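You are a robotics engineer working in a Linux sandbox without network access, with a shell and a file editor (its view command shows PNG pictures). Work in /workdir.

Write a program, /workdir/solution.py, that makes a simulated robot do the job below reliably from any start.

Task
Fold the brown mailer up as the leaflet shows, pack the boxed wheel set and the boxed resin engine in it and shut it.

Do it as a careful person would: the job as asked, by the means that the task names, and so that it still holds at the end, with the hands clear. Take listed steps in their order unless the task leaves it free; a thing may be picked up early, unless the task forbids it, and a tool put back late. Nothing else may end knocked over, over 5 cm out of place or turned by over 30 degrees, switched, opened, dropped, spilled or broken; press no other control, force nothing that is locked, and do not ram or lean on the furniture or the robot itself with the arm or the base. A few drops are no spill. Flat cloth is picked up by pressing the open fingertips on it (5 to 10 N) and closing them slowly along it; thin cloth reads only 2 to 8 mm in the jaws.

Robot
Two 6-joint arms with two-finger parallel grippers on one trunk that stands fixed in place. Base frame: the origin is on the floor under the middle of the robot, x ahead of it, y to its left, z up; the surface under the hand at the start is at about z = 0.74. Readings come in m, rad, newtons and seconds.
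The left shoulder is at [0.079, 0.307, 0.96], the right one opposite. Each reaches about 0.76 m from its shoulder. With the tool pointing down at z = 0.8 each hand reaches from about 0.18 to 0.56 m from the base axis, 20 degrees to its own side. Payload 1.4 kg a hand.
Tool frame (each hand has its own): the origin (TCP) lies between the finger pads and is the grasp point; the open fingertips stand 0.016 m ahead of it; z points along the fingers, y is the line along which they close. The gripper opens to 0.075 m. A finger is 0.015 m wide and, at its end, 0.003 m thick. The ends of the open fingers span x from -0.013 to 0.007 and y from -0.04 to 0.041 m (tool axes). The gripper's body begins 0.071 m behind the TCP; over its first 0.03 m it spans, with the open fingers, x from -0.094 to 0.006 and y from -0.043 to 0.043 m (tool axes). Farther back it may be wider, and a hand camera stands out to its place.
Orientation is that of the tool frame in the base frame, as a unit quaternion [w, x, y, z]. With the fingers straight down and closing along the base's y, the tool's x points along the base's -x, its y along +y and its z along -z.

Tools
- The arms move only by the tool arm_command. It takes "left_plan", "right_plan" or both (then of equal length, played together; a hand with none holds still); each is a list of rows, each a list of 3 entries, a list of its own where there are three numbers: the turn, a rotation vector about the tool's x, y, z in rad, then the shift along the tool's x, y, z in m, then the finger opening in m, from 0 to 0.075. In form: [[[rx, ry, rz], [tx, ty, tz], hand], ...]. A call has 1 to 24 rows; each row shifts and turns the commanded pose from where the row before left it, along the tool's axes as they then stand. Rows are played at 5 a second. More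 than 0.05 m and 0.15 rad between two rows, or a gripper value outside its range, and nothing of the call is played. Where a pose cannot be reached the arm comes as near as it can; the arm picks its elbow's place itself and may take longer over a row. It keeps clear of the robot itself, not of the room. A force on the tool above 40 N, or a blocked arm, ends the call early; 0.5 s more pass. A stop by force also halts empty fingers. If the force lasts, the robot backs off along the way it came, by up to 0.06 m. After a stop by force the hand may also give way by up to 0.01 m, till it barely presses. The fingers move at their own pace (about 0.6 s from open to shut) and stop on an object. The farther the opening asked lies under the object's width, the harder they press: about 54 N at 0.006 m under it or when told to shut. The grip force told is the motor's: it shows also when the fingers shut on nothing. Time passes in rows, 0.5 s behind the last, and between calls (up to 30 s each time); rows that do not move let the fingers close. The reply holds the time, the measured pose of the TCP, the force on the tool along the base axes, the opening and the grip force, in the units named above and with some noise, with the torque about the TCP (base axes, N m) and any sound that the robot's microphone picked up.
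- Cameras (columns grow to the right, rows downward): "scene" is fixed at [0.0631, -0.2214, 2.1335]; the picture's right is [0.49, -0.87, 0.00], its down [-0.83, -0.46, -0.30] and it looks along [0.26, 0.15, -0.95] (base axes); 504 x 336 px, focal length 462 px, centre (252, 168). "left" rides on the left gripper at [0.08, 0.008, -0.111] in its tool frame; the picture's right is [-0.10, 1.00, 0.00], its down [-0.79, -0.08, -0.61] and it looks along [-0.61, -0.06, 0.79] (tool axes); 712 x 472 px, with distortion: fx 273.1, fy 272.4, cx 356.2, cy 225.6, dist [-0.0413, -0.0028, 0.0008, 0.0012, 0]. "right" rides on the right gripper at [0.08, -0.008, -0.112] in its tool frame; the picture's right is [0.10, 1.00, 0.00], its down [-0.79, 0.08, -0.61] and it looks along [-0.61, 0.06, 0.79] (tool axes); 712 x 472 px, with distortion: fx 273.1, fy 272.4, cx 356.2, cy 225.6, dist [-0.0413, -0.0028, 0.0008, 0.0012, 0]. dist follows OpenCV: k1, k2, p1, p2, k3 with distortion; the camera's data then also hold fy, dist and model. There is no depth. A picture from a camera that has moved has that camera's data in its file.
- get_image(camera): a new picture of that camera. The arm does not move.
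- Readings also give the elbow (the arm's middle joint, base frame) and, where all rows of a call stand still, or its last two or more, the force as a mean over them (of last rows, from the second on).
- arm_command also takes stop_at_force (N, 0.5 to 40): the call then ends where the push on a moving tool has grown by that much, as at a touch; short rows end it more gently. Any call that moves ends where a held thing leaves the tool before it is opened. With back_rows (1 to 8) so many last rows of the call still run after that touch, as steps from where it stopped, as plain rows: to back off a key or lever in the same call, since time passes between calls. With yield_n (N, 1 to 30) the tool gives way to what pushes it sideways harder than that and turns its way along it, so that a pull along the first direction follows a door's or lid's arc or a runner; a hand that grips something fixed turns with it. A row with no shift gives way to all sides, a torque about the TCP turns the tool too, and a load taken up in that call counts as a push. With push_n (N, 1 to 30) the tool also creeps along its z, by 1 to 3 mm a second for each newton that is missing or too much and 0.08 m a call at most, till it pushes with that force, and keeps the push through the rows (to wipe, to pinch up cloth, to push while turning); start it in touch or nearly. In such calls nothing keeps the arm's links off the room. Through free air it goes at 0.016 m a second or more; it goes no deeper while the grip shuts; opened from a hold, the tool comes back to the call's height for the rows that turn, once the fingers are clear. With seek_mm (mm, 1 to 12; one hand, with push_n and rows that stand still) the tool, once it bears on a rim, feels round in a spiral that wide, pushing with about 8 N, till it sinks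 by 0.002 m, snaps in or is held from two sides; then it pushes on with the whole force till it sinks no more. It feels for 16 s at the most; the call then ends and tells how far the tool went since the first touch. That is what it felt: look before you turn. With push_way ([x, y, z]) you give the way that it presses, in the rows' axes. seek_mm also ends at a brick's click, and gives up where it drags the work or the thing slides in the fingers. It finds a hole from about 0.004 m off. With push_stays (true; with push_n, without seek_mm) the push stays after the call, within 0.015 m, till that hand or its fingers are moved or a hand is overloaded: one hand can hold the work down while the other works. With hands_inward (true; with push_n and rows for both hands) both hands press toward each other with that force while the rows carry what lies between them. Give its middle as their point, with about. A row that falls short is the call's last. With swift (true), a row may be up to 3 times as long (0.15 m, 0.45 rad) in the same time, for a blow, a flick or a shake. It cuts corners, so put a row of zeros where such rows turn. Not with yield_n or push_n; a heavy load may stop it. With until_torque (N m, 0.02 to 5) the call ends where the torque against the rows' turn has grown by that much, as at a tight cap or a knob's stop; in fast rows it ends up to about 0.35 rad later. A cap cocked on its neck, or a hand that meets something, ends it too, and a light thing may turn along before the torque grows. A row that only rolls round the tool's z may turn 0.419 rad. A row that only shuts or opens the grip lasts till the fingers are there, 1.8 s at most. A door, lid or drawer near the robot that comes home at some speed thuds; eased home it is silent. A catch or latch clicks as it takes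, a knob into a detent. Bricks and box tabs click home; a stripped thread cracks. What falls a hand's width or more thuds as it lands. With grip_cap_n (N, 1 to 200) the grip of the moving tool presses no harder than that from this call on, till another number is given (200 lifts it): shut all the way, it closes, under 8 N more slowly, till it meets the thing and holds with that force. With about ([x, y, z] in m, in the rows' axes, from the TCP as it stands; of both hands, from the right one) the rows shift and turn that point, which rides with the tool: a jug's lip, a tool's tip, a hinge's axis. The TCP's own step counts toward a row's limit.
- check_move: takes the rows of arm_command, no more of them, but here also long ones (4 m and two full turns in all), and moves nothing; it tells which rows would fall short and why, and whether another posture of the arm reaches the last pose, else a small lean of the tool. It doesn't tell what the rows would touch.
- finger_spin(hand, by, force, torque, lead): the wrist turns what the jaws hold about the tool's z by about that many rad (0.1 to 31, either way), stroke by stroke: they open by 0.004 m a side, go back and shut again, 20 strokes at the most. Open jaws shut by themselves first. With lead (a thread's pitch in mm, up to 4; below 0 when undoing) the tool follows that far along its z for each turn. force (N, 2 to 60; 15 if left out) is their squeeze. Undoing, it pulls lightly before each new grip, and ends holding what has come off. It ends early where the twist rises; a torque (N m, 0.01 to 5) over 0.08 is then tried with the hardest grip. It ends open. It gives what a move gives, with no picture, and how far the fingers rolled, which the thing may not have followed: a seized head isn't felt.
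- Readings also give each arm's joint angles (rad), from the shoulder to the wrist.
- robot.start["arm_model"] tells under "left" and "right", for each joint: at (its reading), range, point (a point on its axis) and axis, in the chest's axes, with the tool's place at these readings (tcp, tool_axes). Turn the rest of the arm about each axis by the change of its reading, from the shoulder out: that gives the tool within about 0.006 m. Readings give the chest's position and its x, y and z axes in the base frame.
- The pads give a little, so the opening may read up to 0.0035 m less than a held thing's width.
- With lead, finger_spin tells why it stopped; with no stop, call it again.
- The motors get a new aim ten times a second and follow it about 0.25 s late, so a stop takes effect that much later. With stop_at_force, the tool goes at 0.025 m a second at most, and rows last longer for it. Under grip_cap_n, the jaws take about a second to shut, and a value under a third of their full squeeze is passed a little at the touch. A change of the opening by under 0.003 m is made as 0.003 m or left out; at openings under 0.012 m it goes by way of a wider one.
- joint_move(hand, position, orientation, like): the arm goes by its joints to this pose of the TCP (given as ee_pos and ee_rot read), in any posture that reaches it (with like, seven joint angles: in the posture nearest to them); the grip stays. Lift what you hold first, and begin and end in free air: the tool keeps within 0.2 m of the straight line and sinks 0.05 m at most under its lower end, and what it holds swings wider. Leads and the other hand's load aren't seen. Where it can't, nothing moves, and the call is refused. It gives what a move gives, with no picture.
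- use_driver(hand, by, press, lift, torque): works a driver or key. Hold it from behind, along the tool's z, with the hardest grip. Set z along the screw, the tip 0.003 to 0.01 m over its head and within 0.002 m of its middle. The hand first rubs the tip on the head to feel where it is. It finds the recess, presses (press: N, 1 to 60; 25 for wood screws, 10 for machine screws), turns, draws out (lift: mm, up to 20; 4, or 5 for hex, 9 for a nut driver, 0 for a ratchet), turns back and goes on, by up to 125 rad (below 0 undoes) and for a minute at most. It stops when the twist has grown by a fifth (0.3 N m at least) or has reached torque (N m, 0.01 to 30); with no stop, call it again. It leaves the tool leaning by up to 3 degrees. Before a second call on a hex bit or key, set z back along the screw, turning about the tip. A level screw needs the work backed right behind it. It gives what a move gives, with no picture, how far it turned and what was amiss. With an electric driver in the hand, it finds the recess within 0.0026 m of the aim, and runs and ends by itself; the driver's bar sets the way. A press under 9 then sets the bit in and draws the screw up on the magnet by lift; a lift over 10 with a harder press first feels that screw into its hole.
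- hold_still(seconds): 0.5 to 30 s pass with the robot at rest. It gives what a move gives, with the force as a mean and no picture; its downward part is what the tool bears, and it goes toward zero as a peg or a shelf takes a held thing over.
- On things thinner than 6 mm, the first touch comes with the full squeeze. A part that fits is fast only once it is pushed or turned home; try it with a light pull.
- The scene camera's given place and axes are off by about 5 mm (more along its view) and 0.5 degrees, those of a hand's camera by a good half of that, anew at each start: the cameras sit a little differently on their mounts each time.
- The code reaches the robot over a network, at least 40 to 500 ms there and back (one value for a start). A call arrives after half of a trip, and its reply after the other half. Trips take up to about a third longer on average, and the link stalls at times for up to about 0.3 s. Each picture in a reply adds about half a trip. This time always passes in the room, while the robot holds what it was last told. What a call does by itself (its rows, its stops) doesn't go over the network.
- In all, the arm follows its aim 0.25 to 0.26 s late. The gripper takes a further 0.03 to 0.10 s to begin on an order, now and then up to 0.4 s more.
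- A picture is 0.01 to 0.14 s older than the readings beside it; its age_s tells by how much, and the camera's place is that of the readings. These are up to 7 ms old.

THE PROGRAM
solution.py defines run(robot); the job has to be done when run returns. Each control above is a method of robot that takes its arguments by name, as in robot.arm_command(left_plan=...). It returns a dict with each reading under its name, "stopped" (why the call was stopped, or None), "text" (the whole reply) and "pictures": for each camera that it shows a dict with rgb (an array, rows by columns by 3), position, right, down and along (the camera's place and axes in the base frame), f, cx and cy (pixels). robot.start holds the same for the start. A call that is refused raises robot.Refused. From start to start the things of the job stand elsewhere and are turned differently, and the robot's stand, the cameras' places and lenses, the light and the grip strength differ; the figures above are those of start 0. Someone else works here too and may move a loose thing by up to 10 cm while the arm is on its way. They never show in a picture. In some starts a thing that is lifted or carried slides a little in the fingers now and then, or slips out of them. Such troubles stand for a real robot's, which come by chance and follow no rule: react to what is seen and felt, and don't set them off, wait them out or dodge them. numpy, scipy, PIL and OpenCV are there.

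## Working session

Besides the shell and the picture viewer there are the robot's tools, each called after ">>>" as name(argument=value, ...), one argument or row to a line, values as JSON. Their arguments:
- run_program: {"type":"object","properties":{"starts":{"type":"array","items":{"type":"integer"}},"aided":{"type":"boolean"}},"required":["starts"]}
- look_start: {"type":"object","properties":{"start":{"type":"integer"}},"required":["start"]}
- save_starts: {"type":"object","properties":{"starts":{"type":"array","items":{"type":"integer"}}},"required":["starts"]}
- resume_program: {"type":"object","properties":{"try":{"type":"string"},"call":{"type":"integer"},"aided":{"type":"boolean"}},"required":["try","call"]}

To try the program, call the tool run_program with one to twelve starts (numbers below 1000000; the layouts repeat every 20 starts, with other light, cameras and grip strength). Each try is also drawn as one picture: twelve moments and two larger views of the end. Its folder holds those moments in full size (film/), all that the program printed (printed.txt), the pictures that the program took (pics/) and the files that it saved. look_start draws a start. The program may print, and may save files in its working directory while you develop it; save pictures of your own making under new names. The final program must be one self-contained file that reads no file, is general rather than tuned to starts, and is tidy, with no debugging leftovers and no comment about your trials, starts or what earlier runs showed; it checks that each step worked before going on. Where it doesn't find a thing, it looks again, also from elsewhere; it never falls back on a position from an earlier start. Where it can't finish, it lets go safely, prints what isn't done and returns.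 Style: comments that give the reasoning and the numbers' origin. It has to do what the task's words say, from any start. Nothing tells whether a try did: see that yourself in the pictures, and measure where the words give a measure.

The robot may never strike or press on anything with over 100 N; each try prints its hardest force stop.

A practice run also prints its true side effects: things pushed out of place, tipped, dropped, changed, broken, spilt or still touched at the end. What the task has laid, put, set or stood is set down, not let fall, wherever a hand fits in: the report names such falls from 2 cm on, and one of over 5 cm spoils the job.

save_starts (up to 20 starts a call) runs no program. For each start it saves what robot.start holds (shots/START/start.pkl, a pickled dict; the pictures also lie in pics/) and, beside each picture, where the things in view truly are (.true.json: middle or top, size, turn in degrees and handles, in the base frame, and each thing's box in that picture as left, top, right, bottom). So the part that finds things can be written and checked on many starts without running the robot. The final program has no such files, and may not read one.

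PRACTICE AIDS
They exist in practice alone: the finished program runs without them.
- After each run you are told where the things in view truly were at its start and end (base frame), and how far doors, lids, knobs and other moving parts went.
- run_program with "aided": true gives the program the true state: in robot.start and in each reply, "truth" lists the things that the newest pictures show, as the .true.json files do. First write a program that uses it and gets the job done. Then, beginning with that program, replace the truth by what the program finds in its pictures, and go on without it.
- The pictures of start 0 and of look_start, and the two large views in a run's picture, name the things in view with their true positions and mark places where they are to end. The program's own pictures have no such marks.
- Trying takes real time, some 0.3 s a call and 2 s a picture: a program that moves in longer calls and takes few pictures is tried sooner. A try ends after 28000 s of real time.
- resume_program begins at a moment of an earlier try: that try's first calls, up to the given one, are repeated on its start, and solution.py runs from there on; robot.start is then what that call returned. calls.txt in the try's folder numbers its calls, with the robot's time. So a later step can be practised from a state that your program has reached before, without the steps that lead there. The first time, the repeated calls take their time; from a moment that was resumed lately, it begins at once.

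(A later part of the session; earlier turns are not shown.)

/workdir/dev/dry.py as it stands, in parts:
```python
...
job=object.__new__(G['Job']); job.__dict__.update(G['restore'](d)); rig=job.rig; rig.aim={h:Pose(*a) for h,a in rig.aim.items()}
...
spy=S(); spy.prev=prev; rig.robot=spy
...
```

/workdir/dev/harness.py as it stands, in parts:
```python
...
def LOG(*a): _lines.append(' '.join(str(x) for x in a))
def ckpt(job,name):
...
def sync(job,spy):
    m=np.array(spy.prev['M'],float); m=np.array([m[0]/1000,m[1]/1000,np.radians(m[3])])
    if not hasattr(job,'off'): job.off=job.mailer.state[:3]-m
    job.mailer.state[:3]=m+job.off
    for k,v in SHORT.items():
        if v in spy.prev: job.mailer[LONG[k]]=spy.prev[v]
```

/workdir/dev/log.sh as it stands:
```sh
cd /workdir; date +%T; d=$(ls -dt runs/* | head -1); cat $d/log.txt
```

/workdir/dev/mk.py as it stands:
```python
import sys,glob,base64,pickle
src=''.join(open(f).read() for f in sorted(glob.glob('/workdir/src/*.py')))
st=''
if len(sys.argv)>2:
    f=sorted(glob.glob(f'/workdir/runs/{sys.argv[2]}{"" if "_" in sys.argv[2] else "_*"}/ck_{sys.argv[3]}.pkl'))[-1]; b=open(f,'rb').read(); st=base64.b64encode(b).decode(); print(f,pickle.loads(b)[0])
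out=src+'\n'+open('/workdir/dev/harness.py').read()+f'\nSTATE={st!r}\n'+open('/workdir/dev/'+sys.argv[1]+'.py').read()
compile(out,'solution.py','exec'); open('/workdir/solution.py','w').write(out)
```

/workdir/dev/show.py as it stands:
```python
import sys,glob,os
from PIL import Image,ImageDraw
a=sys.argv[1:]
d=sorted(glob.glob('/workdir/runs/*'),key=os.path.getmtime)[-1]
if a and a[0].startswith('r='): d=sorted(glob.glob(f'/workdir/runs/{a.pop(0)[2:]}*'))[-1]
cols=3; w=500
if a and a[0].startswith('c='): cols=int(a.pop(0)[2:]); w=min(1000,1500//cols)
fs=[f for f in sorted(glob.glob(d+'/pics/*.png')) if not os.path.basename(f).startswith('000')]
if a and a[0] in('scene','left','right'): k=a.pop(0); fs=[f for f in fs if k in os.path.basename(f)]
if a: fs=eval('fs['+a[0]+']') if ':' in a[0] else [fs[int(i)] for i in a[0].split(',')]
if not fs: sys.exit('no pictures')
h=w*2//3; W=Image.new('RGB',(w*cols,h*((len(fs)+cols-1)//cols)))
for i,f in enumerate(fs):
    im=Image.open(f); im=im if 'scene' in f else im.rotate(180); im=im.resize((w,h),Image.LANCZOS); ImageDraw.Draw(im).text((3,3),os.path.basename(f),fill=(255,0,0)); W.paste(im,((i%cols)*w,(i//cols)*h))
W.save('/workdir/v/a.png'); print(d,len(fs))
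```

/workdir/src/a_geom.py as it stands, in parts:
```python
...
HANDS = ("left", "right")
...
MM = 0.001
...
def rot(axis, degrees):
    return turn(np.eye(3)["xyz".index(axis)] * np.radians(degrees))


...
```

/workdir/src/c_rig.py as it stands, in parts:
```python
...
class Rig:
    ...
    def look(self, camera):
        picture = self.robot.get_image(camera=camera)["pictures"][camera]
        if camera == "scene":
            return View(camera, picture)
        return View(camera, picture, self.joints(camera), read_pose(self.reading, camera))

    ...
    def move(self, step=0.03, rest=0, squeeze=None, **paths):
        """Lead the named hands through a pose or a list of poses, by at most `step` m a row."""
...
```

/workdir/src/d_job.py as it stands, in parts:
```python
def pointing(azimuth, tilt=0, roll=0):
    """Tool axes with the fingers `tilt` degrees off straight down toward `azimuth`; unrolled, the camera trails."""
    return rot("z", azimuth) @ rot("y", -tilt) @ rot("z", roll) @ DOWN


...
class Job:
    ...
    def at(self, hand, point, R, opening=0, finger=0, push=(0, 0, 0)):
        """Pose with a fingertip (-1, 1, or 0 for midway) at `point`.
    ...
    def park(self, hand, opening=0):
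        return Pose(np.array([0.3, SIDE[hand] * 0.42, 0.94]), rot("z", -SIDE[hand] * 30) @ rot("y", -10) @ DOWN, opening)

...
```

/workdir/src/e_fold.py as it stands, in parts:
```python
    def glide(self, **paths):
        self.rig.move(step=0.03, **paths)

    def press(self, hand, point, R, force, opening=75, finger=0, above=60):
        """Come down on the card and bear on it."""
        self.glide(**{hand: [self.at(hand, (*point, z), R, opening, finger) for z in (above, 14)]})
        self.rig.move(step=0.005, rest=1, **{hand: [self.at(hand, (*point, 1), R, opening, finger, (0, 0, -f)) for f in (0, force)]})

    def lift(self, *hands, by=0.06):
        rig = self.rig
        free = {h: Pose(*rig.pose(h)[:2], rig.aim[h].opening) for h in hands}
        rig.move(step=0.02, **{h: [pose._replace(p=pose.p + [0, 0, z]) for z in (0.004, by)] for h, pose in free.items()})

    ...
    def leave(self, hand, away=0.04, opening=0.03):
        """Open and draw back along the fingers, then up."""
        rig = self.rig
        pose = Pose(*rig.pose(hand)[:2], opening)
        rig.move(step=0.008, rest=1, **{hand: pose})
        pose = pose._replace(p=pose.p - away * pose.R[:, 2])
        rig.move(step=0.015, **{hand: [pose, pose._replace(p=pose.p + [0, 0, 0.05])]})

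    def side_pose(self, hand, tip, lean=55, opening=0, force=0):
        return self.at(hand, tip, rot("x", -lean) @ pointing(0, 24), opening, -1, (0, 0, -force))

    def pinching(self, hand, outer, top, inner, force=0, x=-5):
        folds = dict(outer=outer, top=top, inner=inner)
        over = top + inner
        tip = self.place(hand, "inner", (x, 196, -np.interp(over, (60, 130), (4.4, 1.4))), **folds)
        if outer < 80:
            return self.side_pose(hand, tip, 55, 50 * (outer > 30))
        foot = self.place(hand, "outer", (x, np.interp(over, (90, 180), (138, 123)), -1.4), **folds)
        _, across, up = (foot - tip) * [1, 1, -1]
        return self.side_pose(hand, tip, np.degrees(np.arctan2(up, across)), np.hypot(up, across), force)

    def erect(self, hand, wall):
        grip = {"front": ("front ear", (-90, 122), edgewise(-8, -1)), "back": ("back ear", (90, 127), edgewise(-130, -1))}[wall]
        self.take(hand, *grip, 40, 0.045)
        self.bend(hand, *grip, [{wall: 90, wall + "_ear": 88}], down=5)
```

>>> resume_program(
  try="042_start16",
  call=209,
  aided=true,
)

```text
start 16: the program ran to its end; ended at 537 s after 30 calls; force stops 0; side effects: none; picture: runs/048_start16/film.png
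truly, at the start (base frame, m): brown mailer middle [0.39, -0.045, 0.741], turned -90.0 degrees; boxed wheel set middle [0.571, 0.189, 0.749], turned -130.0 degrees; brown mailer inside top [0.394, -0.045, 0.743], turned -90.0 degrees; boxed resin engine middle [0.573, -0.282, 0.749], turned -49.0 degrees; brown mailer right inner wall middle [0.39, -0.239, 0.741], turned to 0.0 degrees (shut 90.0, open 0.0); brown mailer right wall top middle [0.39, -0.205, 0.741], turned to 0.0 degrees (shut 90.0, open 0.0); brown mailer right front ear middle [0.303, -0.16, 0.741], turned to -0.0 degrees (shut 90.0, open 0.0); brown mailer left inner wall middle [0.389, 0.149, 0.741], turned to 0.0 degrees (shut 90.0, open 0.0); folded blue t-shirt middle [0.56, 0.653, 0.771], turned -89.0 degrees; brown mailer right outer wall middle [0.39, -0.17, 0.741], turned to -0.0 degrees (shut 90.0, open 0.0); folded blue t-shirt middle [0.563, 0.657, 0.75], turned -91.0 degrees; brown mailer left wall top middle [0.389, 0.115, 0.741], turned to 0.0 degrees (shut 90.0, open 0.0)
truly, at the end (base frame, m): brown mailer middle [0.342, -0.061, 0.741], turned -87.0 degrees; boxed wheel set middle [0.571, 0.189, 0.749], turned -130.0 degrees; brown mailer inside top [0.346, -0.061, 0.743], turned -87.0 degrees; boxed resin engine middle [0.573, -0.282, 0.749], turned -49.0 degrees; brown mailer right inner wall middle [0.353, -0.254, 0.749], turned to 13.8 degrees (shut 90.0, open 0.0); brown mailer right wall top middle [0.351, -0.221, 0.742], turned to -1.4 degrees (shut 90.0, open 0.0); brown mailer right front ear middle [0.307, -0.164, 0.775], turned to 62.7 degrees (shut 90.0, open 0.0); brown mailer right lid wing middle [0.432, -0.161, 0.856], turned to 0.2 degrees (shut 90.0,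 open 0.0); brown mailer right outer wall middle [0.349, -0.186, 0.742], turned to 0.3 degrees (shut 90.0, open 0.0); brown mailer right back ear middle [0.389, -0.159, 0.776], turned to 64.8 degrees (shut 90.0, open 0.0); brown mailer left wall top middle [0.334, 0.075, 0.792], turned to 14.4 degrees (shut 90.0, open 0.0); brown mailer left inner wall middle [0.335, 0.053, 0.816], turned to 75.4 degrees (shut 90.0, open 0.0); brown mailer front wall middle [0.279, -0.064, 0.772], turned to 78.6 degrees (shut 90.0, open 0.0); folded blue t-shirt middle [0.56, 0.653, 0.771], turned -89.0 degrees; brown mailer tuck flap middle [0.447, -0.055, 0.936], turned to 0.2 degrees (shut 90.0, open 0.0); brown mailer lid middle [0.426, -0.056, 0.856], turned to -1.2 degrees (shut 90.0, open 0.0)
truly, parts that move: brown mailer right inner wall turns from 90 (shut) to 0 (open) degrees: 0 at the start, 0 to 13.8 on the way, 13.8 at the end; brown mailer right wall top turns from 90 (shut) to 0 (open) degrees: 0 at the start, -1.5 to 0 on the way, -1.4 at the end; brown mailer right front ear turns from 90 (shut) to 0 (open) degrees: -0 at the start, -0 to 86.7 on the way, 62.7 at the end; brown mailer left inner wall turns from 90 (shut) to 0 (open) degrees: 0 at the start, 0 to 130.4 on the way, 75.4 at the end; brown mailer right outer wall turns from 90 (shut) to 0 (open) degrees: -0 at the start, -0 to 0.4 on the way, 0.3 at the end; brown mailer left wall top turns from 90 (shut) to 0 (open) degrees: 0 at the start, -7.6 to 34.4 on the way, 14.4 at the end; brown mailer right lid wing turns from 90 (shut) to 0 (open) degrees: 0.2 at the start, 0.2 to 0.2 on the way, 0.2 at the end; brown mailer right back ear turns from 90 (shut) to 0 (open) degrees: 64.7 at the start, 64.5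 to 88.3 on the way, 64.8 at the end
```

```bash
cd /workdir && sh dev/log.sh; python3 dev/show.py c=3 1:
```

```text
15:05:38
210  R -34,52,14|26,52,14 F-0.1,0.3,0.1 g60/0  
211  R -34,55,1|26,55,1 F-0.2,-0.3,-15.3 g60/0  
212  L -5,180,85|-5,209,44 F0.3,-0.3,0.5 g50/0  
213  L -3,66,77|-3,100,44 F-0.6,-0.3,-1.0 g47/0 lt=5 li=76 lo=85 lfe=88 lbe=87 
214  L -3,66,67|-3,102,41 F-0.2,-1.2,-2.5 g44/0 lt=8 li=92 lo=84 lfe=87 
215  R -37,55,122|23,55,122 F0.3,0.0,-1.1 g60/0  
CKPT raised 215
216  R -47,92,90|-64,128,84 F0.0,-0.3,-0.8 g40/0 M=(344,-58,0,2,0) rt=-1 
217  R -37,90,46|-53,126,40 F0.1,-0.4,-0.8 g40/0  
218  R -43,106,42 F-0.5,0.5,1.5 g2/57 M=(343,-58,1,3,0) li=94 lo=81 lfe=86 lbe=85 
219  R -26,92,33 F-0.0,0.3,-3.4 g2/57 M=(342,-58,0,3,0) rfe=87 lfe=89 F=90 
220  R -30,75,30|-32,115,30 F0.6,0.3,2.3 g40/0 rfe=65 lfe=87 F=80 
221  R -23,73,112|-25,113,112 F-0.1,0.4,1.0 g40/0 lo=80 F=79 B=65 
222  R 14,105,87|29,141,80 F-0.4,-0.1,0.4 g40/0 M=(342,-59,0,3,0) li=95 
223  R 31,90,49|46,127,42 F0.0,-0.3,-0.5 g40/0  
224  R 40,107,46 F0.1,0.1,-0.6 g2/57 M=(343,-59,0,3,0) rbe=64 lbe=84 
225  R 17,94,35 F2.6,0.1,-8.6 g2/57 M=(342,-59,0,3,0) rbe=87 lbe=89 B=90 
226 pic left M=(343,-59,0,3,0) 
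CKPT erect 226
227  L -3,68,59|-3,102,41 F0.1,-1.9,-5.1 g38/1 M=(342,-59,0,3,0) lt=9 li=105 lo=81 lfe=92 
228  L -3,64,56|-3,95,44 F0.8,-1.9,-7.1 g33/20 lt=-2 li=116 lo=90 lfe=108 lbe=90 
229  L -2,68,57|-2,94,50 F2.6,-4.3,-13.7 g27/21 lt=0 lfe=107 
230  L -2,69,56|-2,93,51 F3.1,-3.5,-14.5 g25/46 lt=-8 li=124 lfe=104 lbe=91 
231  L -1,70,55|-1,93,53 F3.2,-1.6,-14.0 g23/48 M=(343,-60,0,3,0) li=129 lfe=100 lbe=94 
232  L -1,82,50|-1,92,49 F2.3,-2.5,-12.8 g10/48 M=(343,-61,0,3,0) lt=34 li=130 lfe=90 lbe=91 
233 pic left  
234  L 1,68,53|1,98,51 F0.1,0.1,-0.9 g30/1 M=(344,-60,1,3,0) lt=20 li=108 lo=85 lfe=88 lbe=89 
235  L -7,73,119|-7,103,118 F-0.4,-0.3,-0.1 g30/0 M=(342,-62,1,4,0) rbe=88 li=75 lt=14 lfe=77 lbe=87 
236  R 13,79,33|14,119,33 F0.4,0.2,-1.2 g40/0 M=(342,-61,0,3,0) rbe=65 rfe=63 lbe=76 B=77 
237  R -9,76,104|-8,116,103 F0.6,-0.0,-1.2 g40/0 lo=49 
238  L -24,483,185 F0.1,0.1,-1.0 R -72,356,182 F-0.0,-0.1,1.3  
239 pic scene  
CKPT end 239
/workdir/runs/048_start16 2
```

```bash
cd /workdir && python3 dev/show.py c=2 left
```

```text
/workdir/runs/048_start16 2
```

View /workdir/v/a.png

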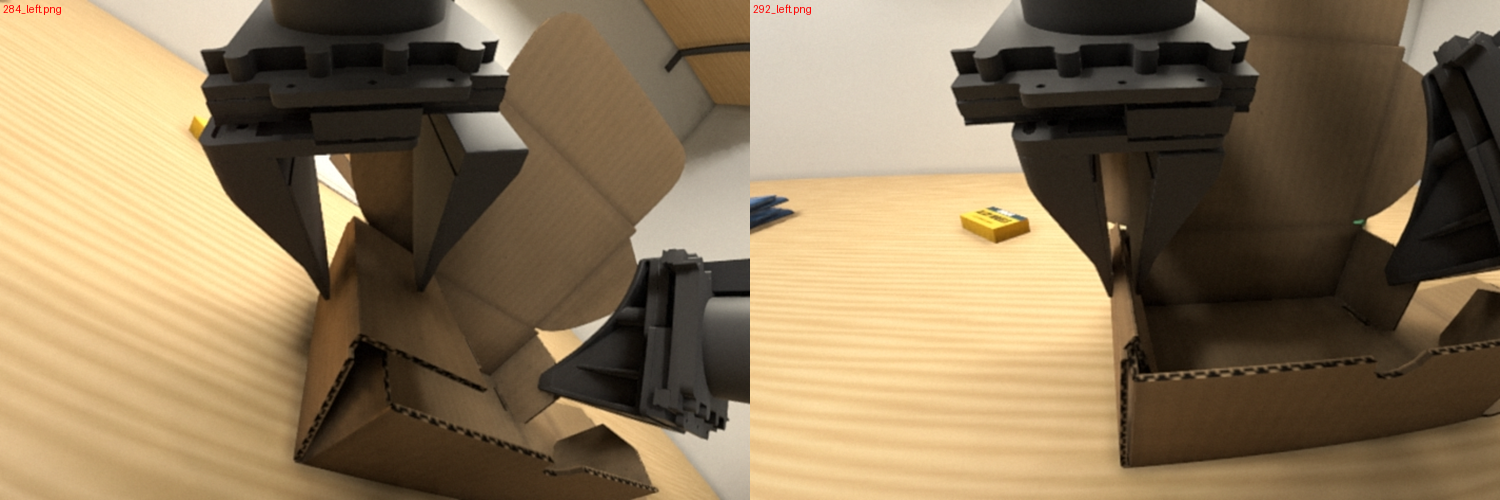

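```bash
cd /workdir && python3 - <<'E'
s=open('src/e_fold.py').read()
s=s.replace("(x, 196, -np.interp","(x, 206, -np.interp").replace("(138, 123))","(132, 116))")
open('src/e_fold.py','w').write(s)
E
cat > dev/x1.py <<'E'
def experiment(job,spy):
    rig=job.rig; at=job.at; h,o='left','right'
    sync(job,spy)
    job.press(o,(0,52),pointing(-90,25),15,60,above=130)
    job.glide(**{h:[job.side_pose(h,(-5,180,z),55,50) for z in(150,85)]})
    rig.move(step=0.01,**{h:[job.pinching(h,*a) for a in((65,9,55),(86,8,62),(88,8,75,1.5))]})
    rig.move(step=0.006,**{h:job.pinching(h,90,8,86,3)})
    job.lift(o,by=0.12); sync(job,spy)
    job.erect(o,'front'); job.leave(o,0.03,0.04); sync(job,spy)
    job.erect(o,'back'); sync(job,spy)
    spy.verbose=True; LOG(spy.prev)
    ckpt(job,'erect')
    for a in((88,10,102,3),(88,12,118,3),(89,22,128,2),(90,40,128,2),(90,80,100,2)):
        rig.move(step=0.005,**{h:job.pinching(h,*a)})
    rig.move(step=0.004,rest=5,**{h:job.pinching(h,90,90,90,6)._replace(opening=0)})
    rig.look(h); ckpt(job,'pinched')
    job.leave(h,0.02,0.03); job.leave(o,0.01,0.04); job.glide(**{k:job.park(k) for k in HANDS})
    rig.look('scene')
E
python3 dev/mk.py x1 042 left && python3 dev/dry.py | grep -v near | cut -c1-110 | head
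```

```text
/workdir/runs/042_start16/ck_left.pkl 209
body 16 gap 99 self.rig.move(step=0.01, rest=rest, **{hand: path} < self.bend(hand, *grip, [{wall: 90, wall + 
body 12 gap 72 rig.move(step=0.008, rest=1, **{hand: pose}) < job.leave(h,0.02,0.03); job.leave(o,0.01,0.04); 
body 5 gap 22 rig.move(step=0.015, **{hand: [pose, pose._replace < job.leave(h,0.02,0.03); job.leave(o,0.01,0.
body 10 gap 64 job.leave(h,0.02,0.03); job.leave(o,0.01,0.04); jo
dry ok, 62 s
```

>>> resume_program(
  try="042_start16",
  call=209,
  aided=true,
)

```text
start 16: the program ran to its end; ended at 537 s after 29 calls; force stops 0; side effects: none; picture: runs/049_start16/film.png
truly, at the start (base frame, m): brown mailer middle [0.39, -0.045, 0.741], turned -90.0 degrees; boxed wheel set middle [0.571, 0.189, 0.749], turned -130.0 degrees; brown mailer inside top [0.394, -0.045, 0.743], turned -90.0 degrees; boxed resin engine middle [0.573, -0.282, 0.749], turned -49.0 degrees; brown mailer right inner wall middle [0.39, -0.239, 0.741], turned to 0.0 degrees (shut 90.0, open 0.0); brown mailer right wall top middle [0.39, -0.205, 0.741], turned to 0.0 degrees (shut 90.0, open 0.0); brown mailer right front ear middle [0.303, -0.16, 0.741], turned to -0.0 degrees (shut 90.0, open 0.0); brown mailer left inner wall middle [0.389, 0.149, 0.741], turned to 0.0 degrees (shut 90.0, open 0.0); folded blue t-shirt middle [0.56, 0.653, 0.771], turned -89.0 degrees; brown mailer right outer wall middle [0.39, -0.17, 0.741], turned to -0.0 degrees (shut 90.0, open 0.0); folded blue t-shirt middle [0.563, 0.657, 0.75], turned -91.0 degrees; brown mailer left wall top middle [0.389, 0.115, 0.741], turned to 0.0 degrees (shut 90.0, open 0.0)
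truly, at the end (base frame, m): brown mailer middle [0.346, -0.065, 0.741], turned -88.0 degrees; boxed wheel set middle [0.571, 0.189, 0.749], turned -130.0 degrees; brown mailer inside top [0.35, -0.065, 0.743], turned -88.0 degrees; boxed resin engine middle [0.573, -0.282, 0.749], turned -49.0 degrees; brown mailer right inner wall middle [0.351, -0.258, 0.748], turned to 13.8 degrees (shut 90.0, open 0.0); brown mailer right wall top middle [0.35, -0.225, 0.742], turned to -1.4 degrees (shut 90.0, open 0.0); brown mailer right lid wing middle [0.433, -0.168, 0.856], turned to 0.2 degrees (shut 90.0, open 0.0); brown mailer right front ear middle [0.308, -0.167, 0.776], turned to 64.7 degrees (shut 90.0, open 0.0); brown mailer right outer wall middle [0.349, -0.19, 0.742], turned to 0.3 degrees (shut 90.0, open 0.0); brown mailer right back ear middle [0.39, -0.164, 0.776], turned to 64.8 degrees (shut 90.0, open 0.0); brown mailer left wall top middle [0.342, 0.07, 0.793], turned to 17.8 degrees (shut 90.0, open 0.0); brown mailer front wall middle [0.283, -0.067, 0.772], turned to 78.6 degrees (shut 90.0, open 0.0); brown mailer tuck flap middle [0.451, -0.062, 0.936], turned to 0.2 degrees (shut 90.0, open 0.0); folded blue t-shirt middle [0.56, 0.653, 0.771], turned -89.0 degrees; brown mailer lid middle [0.43, -0.063, 0.856], turned to -1.2 degrees (shut 90.0, open 0.0); brown mailer left inner wall middle [0.342, 0.047, 0.815], turned to 74.4 degrees (shut 90.0, open 0.0)
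truly, parts that move: brown mailer right inner wall turns from 90 (shut) to 0 (open) degrees: 0 at the start, 0 to 13.8 on the way, 13.8 at the end; brown mailer right wall top turns from 90 (shut) to 0 (open) degrees: 0 at the start, -1.5 to 0 on the way, -1.4 at the end; brown mailer right front ear turns from 90 (shut) to 0 (open) degrees: -0 at the start, -0 to 86.8 on the way, 64.7 at the end; brown mailer left inner wall turns from 90 (shut) to 0 (open) degrees: 0 at the start, 0 to 136.7 on the way, 74.4 at the end; brown mailer right outer wall turns from 90 (shut) to 0 (open) degrees: -0 at the start, -0 to 0.4 on the way, 0.3 at the end; brown mailer left wall top turns from 90 (shut) to 0 (open) degrees: 0 at the start, -5.6 to 40 on the way, 17.8 at the end; brown mailer right lid wing turns from 90 (shut) to 0 (open) degrees: 0.2 at the start, 0.2 to 0.2 on the way, 0.2 at the end; brown mailer right back ear turns from 90 (shut) to 0 (open) degrees: 64.7 at the start, 64.1 to 88 on the way, 64.8 at the end
```

```bash
cd /workdir && sh dev/log.sh; python3 dev/show.py c=2 1:
```

```text
15:13:42
{'M': (344, -59, 0, 2, 0), 'wheel': (571, 189, 0, -130, 0), 'resin': (573, -282, 0, -49, 0), 'rfe': 65, 'rt': -1, 'ro': 0, 'ri': 14, 'li': 98, 'lt': 9, 'lfe': 86, 'lo': 78, 'F': 79, 'rbe': 87, 'lbe': 89, 'B': 90, 'lw': -12, 'L': -1, 'T': 0, 'rw': 0}
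CKPT erect 225
226  L -6,58,57|-6,100,36 F0.3,-2.0,-4.4 g46/2 M=(344,-60,0,2,0) li=105 lo=82 lfe=95 
227  L -5,59,55|-4,94,42 F2.0,-3.7,-10.1 g37/2 li=106 lo=90 lfe=112 lbe=90 F=82 
228  L -3,63,56|-2,91,49 F3.6,-4.4,-15.0 g29/31 M=(345,-61,0,2,0) lt=0 li=116 lfe=109 lbe=92 
229  L -2,63,54|-2,90,50 F4.3,-2.8,-16.4 g28/48 M=(345,-62,0,2,0) lt=-6 li=123 lo=91 lfe=106 lbe=100 
230  L -1,73,51|-1,88,52 F3.6,0.0,-15.6 g15/22 M=(346,-66,0,2,0) lt=12 rbe=88 li=137 lo=90 lfe=90 lbe=90 
231  L -1,78,50|-1,89,53 F3.0,0.9,-18.4 g12/57 lt=39 li=129 
232 pic left lt=40 
CKPT pinched 232
233  L 2,65,48|2,94,55 F-0.4,0.1,-0.0 g30/0 M=(346,-65,1,1,0) lt=26 li=113 lo=87 lfe=89 lbe=89 
234  L -7,65,117|-6,94,124 F-0.2,-0.2,-0.6 g30/0 M=(346,-65,0,2,0) li=74 lt=18 lfe=77 
235  R 13,82,31|14,122,32 F0.3,-0.3,-0.4 g40/0 rbe=65 B=77 lbe=76 F~77 
236  R 10,82,92|10,122,92 F2.1,-0.5,-2.4 g40/0 lo=50 
237  L -33,481,183 F0.0,0.0,0.2 R -68,360,182 F-0.2,-0.2,1.6 F=79 
238 pic scene  
CKPT end 238
/workdir/runs/049_start16 1
```

```bash
cd /workdir && cat > dev/x1.py <<'E'
def experiment(job,spy):
    rig=job.rig; at=job.at; h,o='left','right'
    sync(job,spy); spy.verbose=True
    P=lambda z,w,f=0,lean=0: at(h,(-5,90-max(w-10,0)/2,z),rot('x',-lean)@pointing(0,24),w,0,(0,0,-f))
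    rig.move(step=0.006,rest=1,**{h:P(50,22)})
    rig.move(step=0.005,**{h:P(35,22,2)})
    rig.move(step=0.005,**{h:P(18,22,3)})
    rig.move(step=0.004,rest=8,**{h:P(18,0,3)})
    rig.look(h); ckpt(job,'deep')
    rig.move(step=0.004,rest=2,**{h:P(18,0,8,-20)})
    rig.move(step=0.004,rest=2,**{h:P(18,0,8,0)})
    rig.look(h)
    job.leave(h,0.0,0.03); job.leave(o,0.01,0.04); job.lift(h,o); job.glide(**{k:job.park(k) for k in HANDS})
    rig.look('scene')
E
python3 dev/mk.py x1 049 pinched && python3 dev/dry.py | cut -c1-110 | head
```

```text
/workdir/runs/049_start16/ck_pinched.pkl 232
near l:lt:0(f+1@42) rig.move(step=0.005,**{h:P(18,22,3)})
near l:lo:-3(f+1@44) l:lt:-3(f+1@42) rig.move(step=0.004,rest=8,**{h:P(18,0,3)})
near l:lt:-4(u+1@53) l:li:-4(u+1@53) rig.move(step=0.004,rest=2,**{h:P(18,0,8,-20)})
body 37 gap -5 rig.move(step=0.004,rest=2,**{h:P(18,0,8,-20)})
near l:lo:-3(f+1@44) l:lt:-3(f+1@42) rig.move(step=0.004,rest=2,**{h:P(18,0,8,0)})
body 31 gap 2 rig.move(step=0.004,rest=2,**{h:P(18,0,8,0)})
near l:lt:0(u-1@76) l:li:-1(f-1@46) job.leave(h,0.0,0.03); job.leave(o,0.01,0.04); job
dry ok, 26 s
```

>>> resume_program(
  try="049_start16",
  call=232,
  aided=true,
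)

```text
start 16: the program ran to its end; ended at 538 s after 6 calls; force stops 0; side effects: swap mailer right back ear is still touched; swap mailer left side is still touched; swap mailer left inner is still touched; swap mailer lid is still touched; picture: runs/050_start16/film.png
truly, at the start (base frame, m): brown mailer middle [0.39, -0.045, 0.741], turned -90.0 degrees; boxed wheel set middle [0.571, 0.189, 0.749], turned -130.0 degrees; brown mailer inside top [0.394, -0.045, 0.743], turned -90.0 degrees; boxed resin engine middle [0.573, -0.282, 0.749], turned -49.0 degrees; brown mailer right inner wall middle [0.39, -0.239, 0.741], turned to 0.0 degrees (shut 90.0, open 0.0); brown mailer right wall top middle [0.39, -0.205, 0.741], turned to 0.0 degrees (shut 90.0, open 0.0); brown mailer right front ear middle [0.303, -0.16, 0.741], turned to -0.0 degrees (shut 90.0, open 0.0); brown mailer left inner wall middle [0.389, 0.149, 0.741], turned to 0.0 degrees (shut 90.0, open 0.0); folded blue t-shirt middle [0.56, 0.653, 0.771], turned -89.0 degrees; brown mailer right outer wall middle [0.39, -0.17, 0.741], turned to -0.0 degrees (shut 90.0, open 0.0); folded blue t-shirt middle [0.563, 0.657, 0.75], turned -91.0 degrees; brown mailer left wall top middle [0.389, 0.115, 0.741], turned to 0.0 degrees (shut 90.0, open 0.0)
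truly, at the end (base frame, m): brown mailer middle [0.351, -0.09, 0.751], turned -86.0 degrees; boxed wheel set middle [0.571, 0.189, 0.749], turned -130.0 degrees; boxed resin engine middle [0.573, -0.282, 0.749], turned -49.0 degrees; brown mailer left inner wall middle [0.345, -0.008, 0.796], turned to 120.8 degrees (shut 90.0, open 0.0); brown mailer left outer wall middle [0.344, -0.002, 0.793], turned to 90.5 degrees (shut 90.0, open 0.0); brown mailer left front ear middle [0.309, -0.007, 0.794], turned to 90.0 degrees (shut 90.0, open 0.0); brown mailer right back ear middle [0.388, -0.176, 0.772], turned to 100.0 degrees (shut 90.0, open 0.0); brown mailer left wall top middle [0.345, -0.008, 0.825], turned to 58.7 degrees (shut 90.0, open 0.0); brown mailer right front ear middle [0.32, -0.197, 0.774], turned to 64.7 degrees (shut 90.0, open 0.0); brown mailer right outer wall middle [0.36, -0.215, 0.742], turned to 6.2 degrees (shut 90.0, open 0.0); brown mailer right wall top middle [0.362, -0.249, 0.742], turned to -1.0 degrees (shut 90.0, open 0.0); brown mailer right lid wing middle [0.419, -0.203, 0.858], turned to 0.2 degrees (shut 90.0, open 0.0); brown mailer back wall middle [0.407, -0.09, 0.783], turned to 90.9 degrees (shut 90.0, open 0.0); brown mailer front wall middle [0.29, -0.098, 0.782], turned to 81.7 degrees (shut 90.0, open 0.0); brown mailer left lid wing middle [0.409, 0.006, 0.879], turned to -11.5 degrees (shut 90.0, open 0.0); brown mailer right inner wall middle [0.365, -0.283, 0.748], turned to 13.8 degrees (shut 90.0, open 0.0)
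truly, parts that move: brown mailer right inner wall turns from 90 (shut) to 0 (open) degrees: 0 at the start, 0 to 13.8 on the way, 13.8 at the end; brown mailer right wall top turns from 90 (shut) to 0 (open) degrees: 0 at the start, -1.5 to 0 on the way, -1 at the end; brown mailer right front ear turns from 90 (shut) to 0 (open) degrees: -0 at the start, -0 to 86.8 on the way, 64.7 at the end; brown mailer left inner wall turns from 90 (shut) to 0 (open) degrees: 0 at the start, 0 to 136.7 on the way, 120.8 at the end; brown mailer right outer wall turns from 90 (shut) to 0 (open) degrees: -0 at the start, -0 to 6.2 on the way, 6.2 at the end; brown mailer left wall top turns from 90 (shut) to 0 (open) degrees: 0 at the start, -5.6 to 58.8 on the way, 58.7 at the end; brown mailer right lid wing turns from 90 (shut) to 0 (open) degrees: 0.2 at the start, 0.2 to 0.2 on the way, 0.2 at the end; brown mailer right back ear turns from 90 (shut) to 0 (open) degrees: 64.7 at the start, 64.1 to 100 on the way, 100 at the end
EXC
```

```bash
cd /workdir && sh dev/log.sh; python3 dev/show.py c=2 1:
```

```text
15:23:22
233  L -5,74,47|-5,96,47 F-0.2,-0.4,1.1 g22/2 M=(345,-66,2,2,1) lt=27 li=121 rbe=89 lo=89 lfe=89 B=92 
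234  L -4,74,34|-4,96,34 F-0.1,-0.1,-1.7 g22/0 M=(346,-66,0,2,0) li=126 lt=30 lo=90 rbe=88 lfe=90 F=81 
235  L -4,73,20|-4,96,20 F0.2,-0.3,-4.3 g22/2 lt=36 B=90 
236  L -3,86,17|-4,95,17 F-0.4,-0.2,-2.6 g8/52 M=(346,-66,1,2,0) li=123 lt=57 F=82 
237 pic left  
CKPT deep 237
238  L -3,59,37|-4,69,39 F3.8,4.2,-15.3 g10/48 M=(351,-90,10,4,6) li=121 rbe=100 lt=59 ro=6 B=91 {'stopped': 'stopped in row 11 (left hand): the arm was blocked; the commanded pose is now the measured one'}
[('experiment', 'rig.move(step=0.004,rest=2,**{h:P(18,0,8,-20)})'), ('move', 'self.play({h: rows + rows[-1:] * rest for h, rows in poses.i'), ('play', 'raise Trouble(f"a move ended early: {stop}")')] Trouble('a move ended early: stopped in row 11 (left hand): the arm was blocked; the commanded pose is now the measured one')
CKPT end 238
/workdir/runs/050_start16 1
```

```bash
cd /workdir && cat > dev/x1.py <<'E'
def experiment(job,spy):
    rig=job.rig; at=job.at; h,o='left','right'
    sync(job,spy); spy.verbose=True
    def P(x,z,w,tilt,f=0):
        p=at(h,(x,90-max(w-10,0)/2,z),pointing(0,tilt),w,0,(0,0,-f))
        return p._replace(contact=np.array([0.006,0,-0.071])) if f else p
    rig.move(step=0.006,rest=1,**{h:P(-4,18,16,24)})
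    rig.move(step=0.008,**{h:P(30,20,16,50)})
    rig.look(h)
    rig.move(step=0.004,**{h:P(30,12,16,50,1)})
    rig.move(step=0.004,**{h:P(30,8,16,50,4)})
    rig.move(step=0.004,**{h:P(30,8,16,50,12)})
    rig.look(h)
    rig.move(step=0.004,**{h:P(30,8,16,50,20)})
    rig.move(step=0.004,rest=5,**{h:P(30,8,0,50,20)})
    rig.look(h); ckpt(job,'palm')
    rig.move(step=0.006,**{h:P(30,12,25,50)})
    rig.move(step=0.015,**{h:P(20,90,25,40)})
    job.leave(o,0.01,0.04); job.lift(h,o); job.glide(**{k:job.park(k) for k in HANDS})
    rig.look('scene')
E
python3 dev/mk.py x1 050 deep && python3 dev/dry.py | cut -c1-110 | head -20
```

```text
/workdir/runs/050_start16/ck_deep.pkl 237
near l:L:5(palm@81) l:lt:0(u+1@52) l:lw:5(palm@82) rig.move(step=0.006,rest=1,**{h:P(-4,18,16,24)})
near l:lfe:4(u+1@66) l:li:3(palm@83) rig.move(step=0.008,**{h:P(30,20,16,50)})
near l:lfe:2(palm@85) l:lo:0(f+1@45) l:lt:-2(palm@88) l:li:-2(palm@88) rig.move(step=0.004,**{h:P(30,12,16,50,
near l:lfe:-1(palm@87) l:lo:-2(palm@89) l:lt:-5(palm@90) l:li:-5(palm@90) rig.move(step=0.004,**{h:P(30,8,16,5
body 4 gap 68 rig.move(step=0.004,**{h:P(30,8,16,50,20)})
near l:lfe:-1(palm@87) l:lo:-3(u+1@48) l:lt:-5(palm@90) l:li:-5(palm@90) rig.move(step=0.004,rest=5,**{h:P(30,
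body 4 gap 74 rig.move(step=0.004,rest=5,**{h:P(30,8,0,50,20)})
near l:lfe:2(palm@85) l:lo:0(f+1@45) l:lt:-2(palm@88) l:li:-2(palm@88) rig.move(step=0.006,**{h:P(30,12,25,50)
body 10 gap 58 rig.move(step=0.006,**{h:P(30,12,25,50)})
dry ok, 24 s
```

>>> resume_program(
  try="050_start16",
  call=237,
  aided=true,
)

```text
start 16: the program ran to its end; ended at 558 s after 17 calls; force stops 0; side effects: none; picture: runs/051_start16/film.png
truly, at the start (base frame, m): brown mailer middle [0.39, -0.045, 0.741], turned -90.0 degrees; boxed wheel set middle [0.571, 0.189, 0.749], turned -130.0 degrees; brown mailer inside top [0.394, -0.045, 0.743], turned -90.0 degrees; boxed resin engine middle [0.573, -0.282, 0.749], turned -49.0 degrees; brown mailer right inner wall middle [0.39, -0.239, 0.741], turned to 0.0 degrees (shut 90.0, open 0.0); brown mailer right wall top middle [0.39, -0.205, 0.741], turned to 0.0 degrees (shut 90.0, open 0.0); brown mailer right front ear middle [0.303, -0.16, 0.741], turned to -0.0 degrees (shut 90.0, open 0.0); brown mailer left inner wall middle [0.389, 0.149, 0.741], turned to 0.0 degrees (shut 90.0, open 0.0); folded blue t-shirt middle [0.56, 0.653, 0.771], turned -89.0 degrees; brown mailer right outer wall middle [0.39, -0.17, 0.741], turned to -0.0 degrees (shut 90.0, open 0.0); folded blue t-shirt middle [0.563, 0.657, 0.75], turned -91.0 degrees; brown mailer left wall top middle [0.389, 0.115, 0.741], turned to 0.0 degrees (shut 90.0, open 0.0)
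truly, at the end (base frame, m): brown mailer middle [0.351, -0.064, 0.741], turned -92.0 degrees; boxed wheel set middle [0.571, 0.189, 0.749], turned -130.0 degrees; brown mailer inside top [0.355, -0.064, 0.743], turned -92.0 degrees; boxed resin engine middle [0.573, -0.282, 0.749], turned -49.0 degrees; brown mailer right inner wall middle [0.345, -0.257, 0.749], turned to 13.9 degrees (shut 90.0, open 0.0); brown mailer right wall top middle [0.346, -0.224, 0.742], turned to -1.4 degrees (shut 90.0, open 0.0); brown mailer right lid wing middle [0.432, -0.172, 0.856], turned to 0.2 degrees (shut 90.0, open 0.0); brown mailer right front ear middle [0.306, -0.166, 0.775], turned to 56.2 degrees (shut 90.0, open 0.0); brown mailer right outer wall middle [0.347, -0.189, 0.742], turned to 0.5 degrees (shut 90.0, open 0.0); brown mailer right back ear middle [0.389, -0.166, 0.776], turned to 64.8 degrees (shut 90.0, open 0.0); brown mailer left wall top middle [0.355, 0.071, 0.793], turned to 33.7 degrees (shut 90.0, open 0.0); brown mailer tuck flap middle [0.456, -0.067, 0.936], turned to 0.2 degrees (shut 90.0, open 0.0); brown mailer lid middle [0.435, -0.066, 0.856], turned to -1.1 degrees (shut 90.0, open 0.0); folded blue t-shirt middle [0.56, 0.653, 0.771], turned -89.0 degrees; brown mailer front wall middle [0.288, -0.062, 0.772], turned to 78.6 degrees (shut 90.0, open 0.0); brown mailer left inner wall middle [0.354, 0.043, 0.808], turned to 74.5 degrees (shut 90.0, open 0.0)
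truly, parts that move: brown mailer right inner wall turns from 90 (shut) to 0 (open) degrees: 0 at the start, 0 to 13.9 on the way, 13.9 at the end; brown mailer right wall top turns from 90 (shut) to 0 (open) degrees: 0 at the start, -1.4 to 0 on the way, -1.4 at the end; brown mailer right front ear turns from 90 (shut) to 0 (open) degrees: -0 at the start, -0 to 64.7 on the way, 56.2 at the end; brown mailer left inner wall turns from 90 (shut) to 0 (open) degrees: 0 at the start, 0 to 128.8 on the way, 74.5 at the end; brown mailer right outer wall turns from 90 (shut) to 0 (open) degrees: -0 at the start, -0 to 0.6 on the way, 0.5 at the end; brown mailer left wall top turns from 90 (shut) to 0 (open) degrees: 0 at the start, 0 to 62.5 on the way, 33.7 at the end; brown mailer right back ear turns from 90 (shut) to 0 (open) degrees: 87.8 at the start, 64.8 to 88.7 on the way, 64.8 at the end; brown mailer left outer wall turns from 90 (shut) to 0 (open) degrees: 90.5 at the start, 49.1 to 90.5 on the way, 49.1 at the end
```

```bash
cd /workdir && sh dev/log.sh; python3 dev/show.py c=3 left
```

```text
15:29:18
238  L -4,80,18|-4,95,19 F0.5,-0.3,-0.8 g15/3 li=122 lt=50 F=81 
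239  L 24,85,17|24,99,18 F2.8,-0.7,-2.2 g15/3 M=(354,-61,1,-3,0) rbe=83 lt=52 F=82 
240 pic left  
241  L 25,85,16|26,99,16 F4.2,-2.7,-8.1 g15/3 M=(354,-61,0,-3,0) li=121 lt=54 
242  L 27,86,16|27,101,16 F4.6,-3.6,-13.8 g15/4 lt=55 
243  L 27,87,15|27,102,16 F4.0,-3.6,-21.6 g15/3 li=120 lt=56 
244 pic left  
245  L 25,89,12|25,104,13 F3.1,-3.2,-28.2 g15/3 li=115 lt=62 
246  L 24,89,12|24,98,12 F3.5,-1.8,-27.4 g9/57 M=(355,-64,0,-3,0) li=118 B=91 
247 pic left  
CKPT palm 247
248  L 25,72,11|25,98,12 F3.0,-1.1,-2.9 g26/1 M=(357,-63,1,-4,0) li=115 lt=50 
249  L 21,69,92|21,94,92 F0.1,-0.1,-0.6 g25/0 M=(352,-65,0,-1,0) li=75 ro=1 lt=34 lfe=78 lo=51 F=79 
250  R 10,76,29|10,116,30 F1.8,-0.2,-2.0 g40/0 M=(351,-64,0,-2,0) rfe=56 li=74 ro=0 lfe=77 lo=49 B=77 
251  R 8,76,91|8,116,91 F1.7,-0.2,-2.4 g40/0  
252  L 24,68,154|24,93,154 F0.0,0.1,-0.2 g25/0 R 7,79,152|7,119,152 F1.5,-0.2,-1.9 g40/0  
253  L -35,490,184 F0.1,-0.2,-0.4 R -70,352,181 F-0.1,-0.1,1.7  
254 pic scene rbe=65 
CKPT end 254
/workdir/runs/051_start16 4
```

View /workdir/v/a.png

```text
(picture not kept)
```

```bash
cd /workdir && cat > dev/x1.py <<'E'
def experiment(job,spy):
    rig=job.rig; at=job.at; h,o='left','right'
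    spy.verbose=True
    A=rig.aim[h]
    def P(w,f,dz=0): return A._replace(p=A.p+[0,0,dz*MM],opening=w*MM,push=np.array([0,0,-f]))
    rig.move(step=0.006,rest=5,squeeze=8,**{h:P(0,2,6)})
    sync(job,spy)
    job.leave(o,0.015,0.04); sync(job,spy)
    job.erect(o,'front'); job.leave(o,0.03,0.04); sync(job,spy)
    job.glide(**{o:[at(o,(-10,70,110),pointing(-50,15),75),at(o,(-5,15,60),pointing(-90,20),75)]})
    rig.look(o); ckpt(job,'both')
    rig.move(step=0.004,rest=3,**{h:P(0,10)})
    rig.move(step=0.004,rest=5,**{h:P(0,20)})
    rig.look(o)
    rig.move(step=0.004,rest=5,**{h:P(13,20)})
    rig.look(o)
    rig.move(step=0.004,rest=5,squeeze=200,**{h:P(0,20)})
    rig.move(step=0.006,**{h:P(25,0,8)})
    rig.look(o)
E
python3 dev/mk.py x1 051 palm && python3 dev/dry.py | grep -v "^near l" | cut -c1-110 | head -20
```

```text
/workdir/runs/051_start16/ck_palm.pkl 247
body 13 gap 69 rig.move(step=0.006,rest=5,squeeze=8,**{h:P(0,2,6)
body 99 gap -37 job.glide(**{o:[at(o,(-10,70,110),pointing(-50,15)
body 25 gap -37 rig.move(step=0.004,rest=3,**{h:P(0,10)})
body 5 gap -33 rig.move(step=0.004,rest=5,**{h:P(0,20)})
body 5 gap -16 rig.move(step=0.004,rest=5,**{h:P(13,20)})
body 5 gap -16 rig.move(step=0.004,rest=5,squeeze=200,**{h:P(0,20
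body 12 gap -36 rig.move(step=0.006,**{h:P(25,0,8)})
dry ok, 34 s
```

```bash
cd /workdir && sed -i 's/at(o,(-10,70,110),pointing(-50,15),75),at(o,(-5,15,60),pointing(-90,20),75)/at(o,(-10,90,110),pointing(-50,15),75),at(o,(-5,40,70),pointing(-90,30),75)/' dev/x1.py; python3 dev/mk.py x1 051 palm && python3 dev/dry.py | grep -v "^near l" | cut -c1-110 | head -20
```

```text
/workdir/runs/051_start16/ck_palm.pkl 247
body 13 gap 69 rig.move(step=0.006,rest=5,squeeze=8,**{h:P(0,2,6)
body 99 gap -2 job.glide(**{o:[at(o,(-10,90,110),pointing(-50,15)
body 25 gap 4 rig.move(step=0.004,rest=3,**{h:P(0,10)})
body 5 gap 16 rig.move(step=0.004,rest=5,**{h:P(0,20)})
body 5 gap 31 rig.move(step=0.004,rest=5,**{h:P(13,20)})
body 5 gap 31 rig.move(step=0.004,rest=5,squeeze=200,**{h:P(0,20
body 12 gap 4 rig.move(step=0.006,**{h:P(25,0,8)})
dry ok, 34 s
```

```bash
cd /workdir && sed -i 's/(-5,40,70),pointing(-90,30)/(-5,60,75),pointing(-90,30)/' dev/x1.py; python3 dev/mk.py x1 051 palm
```

```text
/workdir/runs/051_start16/ck_palm.pkl 247
```

>>> resume_program(
  try="051_start16",
  call=247,
  aided=true,
)

```text
start 16: the program ran to its end; ended at 578 s after 17 calls; force stops 0; side effects: swap mailer right dust is still touched; swap mailer left side is still touched; swap mailer left inner is still touched; swap mailer flap is still touched; swap mailer left roll is still touched; picture: runs/052_start16/film.png
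truly, at the start (base frame, m): brown mailer middle [0.39, -0.045, 0.741], turned -90.0 degrees; boxed wheel set middle [0.571, 0.189, 0.749], turned -130.0 degrees; brown mailer inside top [0.394, -0.045, 0.743], turned -90.0 degrees; boxed resin engine middle [0.573, -0.282, 0.749], turned -49.0 degrees; brown mailer right inner wall middle [0.39, -0.239, 0.741], turned to 0.0 degrees (shut 90.0, open 0.0); brown mailer right wall top middle [0.39, -0.205, 0.741], turned to 0.0 degrees (shut 90.0, open 0.0); brown mailer right front ear middle [0.303, -0.16, 0.741], turned to -0.0 degrees (shut 90.0, open 0.0); brown mailer left inner wall middle [0.389, 0.149, 0.741], turned to 0.0 degrees (shut 90.0, open 0.0); folded blue t-shirt middle [0.56, 0.653, 0.771], turned -89.0 degrees; brown mailer right outer wall middle [0.39, -0.17, 0.741], turned to -0.0 degrees (shut 90.0, open 0.0); folded blue t-shirt middle [0.563, 0.657, 0.75], turned -91.0 degrees; brown mailer left wall top middle [0.389, 0.115, 0.741], turned to 0.0 degrees (shut 90.0, open 0.0)
truly, at the end (base frame, m): brown mailer middle [0.381, -0.033, 0.744], turned -83.0 degrees; boxed wheel set middle [0.571, 0.189, 0.749], turned -130.0 degrees; brown mailer inside top [0.385, -0.032, 0.745], turned -83.0 degrees; boxed resin engine middle [0.573, -0.282, 0.749], turned -49.0 degrees; brown mailer left outer wall middle [0.369, 0.06, 0.775], turned to 90.4 degrees (shut 90.0, open 0.0); brown mailer left inner wall middle [0.37, 0.054, 0.779], turned to 120.6 degrees (shut 90.0, open 0.0); brown mailer left front ear middle [0.334, 0.052, 0.776], turned to 89.9 degrees (shut 90.0, open 0.0); brown mailer left wall top middle [0.369, 0.056, 0.808], turned to 58.9 degrees (shut 90.0, open 0.0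); brown mailer left back ear middle [0.403, 0.061, 0.776], turned to 89.9 degrees (shut 90.0, open 0.0); brown mailer right lid wing middle [0.442, -0.131, 0.863], turned to 6.8 degrees (shut 90.0, open 0.0); brown mailer right back ear middle [0.429, -0.128, 0.777], turned to 64.6 degrees (shut 90.0, open 0.0); brown mailer right front ear middle [0.355, -0.137, 0.776], turned to 64.5 degrees (shut 90.0, open 0.0); brown mailer right outer wall middle [0.397, -0.157, 0.744], turned to -1.1 degrees (shut 90.0, open 0.0); brown mailer right wall top middle [0.401, -0.191, 0.743], turned to -1.1 degrees (shut 90.0, open 0.0); brown mailer front wall middle [0.32, -0.04, 0.773], turned to 81.9 degrees (shut 90.0, open 0.0); brown mailer right inner wall middle [0.405, -0.225, 0.75], turned to 14.5 degrees (shut 90.0, open 0.0)
truly, parts that move: brown mailer right inner wall turns from 90 (shut) to 0 (open) degrees: 0 at the start, 0 to 14.5 on the way, 14.5 at the end; brown mailer right wall top turns from 90 (shut) to 0 (open) degrees: 0 at the start, -1.4 to 0 on the way, -1.1 at the end; brown mailer right front ear turns from 90 (shut) to 0 (open) degrees: -0 at the start, -0 to 73.9 on the way, 64.5 at the end; brown mailer left inner wall turns from 90 (shut) to 0 (open) degrees: 0 at the start, 0 to 122.6 on the way, 120.6 at the end; brown mailer right outer wall turns from 90 (shut) to 0 (open) degrees: -0 at the start, -1.2 to 0.4 on the way, -1.1 at the end; brown mailer left wall top turns from 90 (shut) to 0 (open) degrees: 0 at the start, 0 to 62.5 on the way, 58.9 at the end; brown mailer left outer wall turns from 90 (shut) to 0 (open) degrees: 90.5 at the start, 90.3 to 90.5 on the way, 90.4 at the end; brown mailer left front ear turns from 90 (shut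) to 0 (open) degrees: 90 at the start, 89.9 to 90 on the way, 89.9 at the end
EXC
```

```bash
cd /workdir && sh dev/log.sh; python3 dev/show.py c=2 right
```

```text
15:34:43
248  L 26,87,14|26,97,14 F1.0,-1.0,-5.0 g10/9 M=(355,-64,1,-3,0) lt=61 
249  R 8,80,29|12,120,29 F0.1,0.1,-0.8 g40/0 M=(360,-63,0,-1,0) rfe=56 
250  R 3,78,93|7,118,93 F-1.0,0.3,0.9 g40/0 M=(361,-63,1,-1,0) li=119 
251  R -25,98,84|-47,130,81 F-0.2,0.1,0.1 g40/0 M=(361,-63,1,0,0) 
252  R -27,98,36|-50,130,34 F-0.2,0.1,2.1 g40/0 M=(365,-62,1,1,0) rw=-1 
253  R -37,108,36 F-0.2,1.2,2.2 g2/57 M=(364,-65,1,1,0) rfe=54 rw=-2 
254  R -2,90,35 F-2.6,0.9,-5.2 g2/57 M=(380,-52,0,9,0) rfe=74 F=84 B=86 rw=-3 L=-6 
255  R -8,76,34|-12,116,33 F0.6,-0.3,1.3 g40/0 M=(380,-52,1,9,0) rfe=65 rw=-2 L=-2 
256  R -3,74,115|-6,114,114 F0.1,-0.3,0.7 g40/0 M=(376,-54,1,6,0) 
257  R -22,84,79|52,89,84 F-1.5,-5.4,-4.5 g75/1 M=(372,-37,9,4,5) li=121 lt=53 rw=2 ro=-1 F=83 lw=-11 L=13 
258 pic right rbe=65 
CKPT both 258
259  L 6,98,11|7,119,13 F1.8,-6.1,-17.9 g21/4 li=119 rw=3 rfe=64 
260  L 7,100,10|7,122,13 F-0.8,-5.6,-26.7 g21/5 li=113 F=82 
261 pic right  
262  L 7,100,10|7,122,13 F-0.8,-5.6,-26.7 g21/5 M=(373,-37,9,4,5) 
263 pic right  
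264  L 13,107,16|13,116,16 F-3.3,-4.5,-23.6 g9/57 M=(381,-33,3,7,1) li=121 rw=7 {'stopped': 'stopped in row 7 (left hand): the arm was blocked; the commanded pose is now the measured one'}
[('experiment', 'rig.move(step=0.004,rest=5,squeeze=200,**{h:P(0,20)})'), ('move', 'self.play({h: rows + rows[-1:] * rest for h, rows in poses.i'), ('play', 'raise Trouble(f"a move ended early: {stop}")')] Trouble('a move ended early: stopped in row 7 (left hand): the arm was blocked; the commanded pose is now the measured one')
CKPT end 264
/workdir/runs/052_start16 3
```

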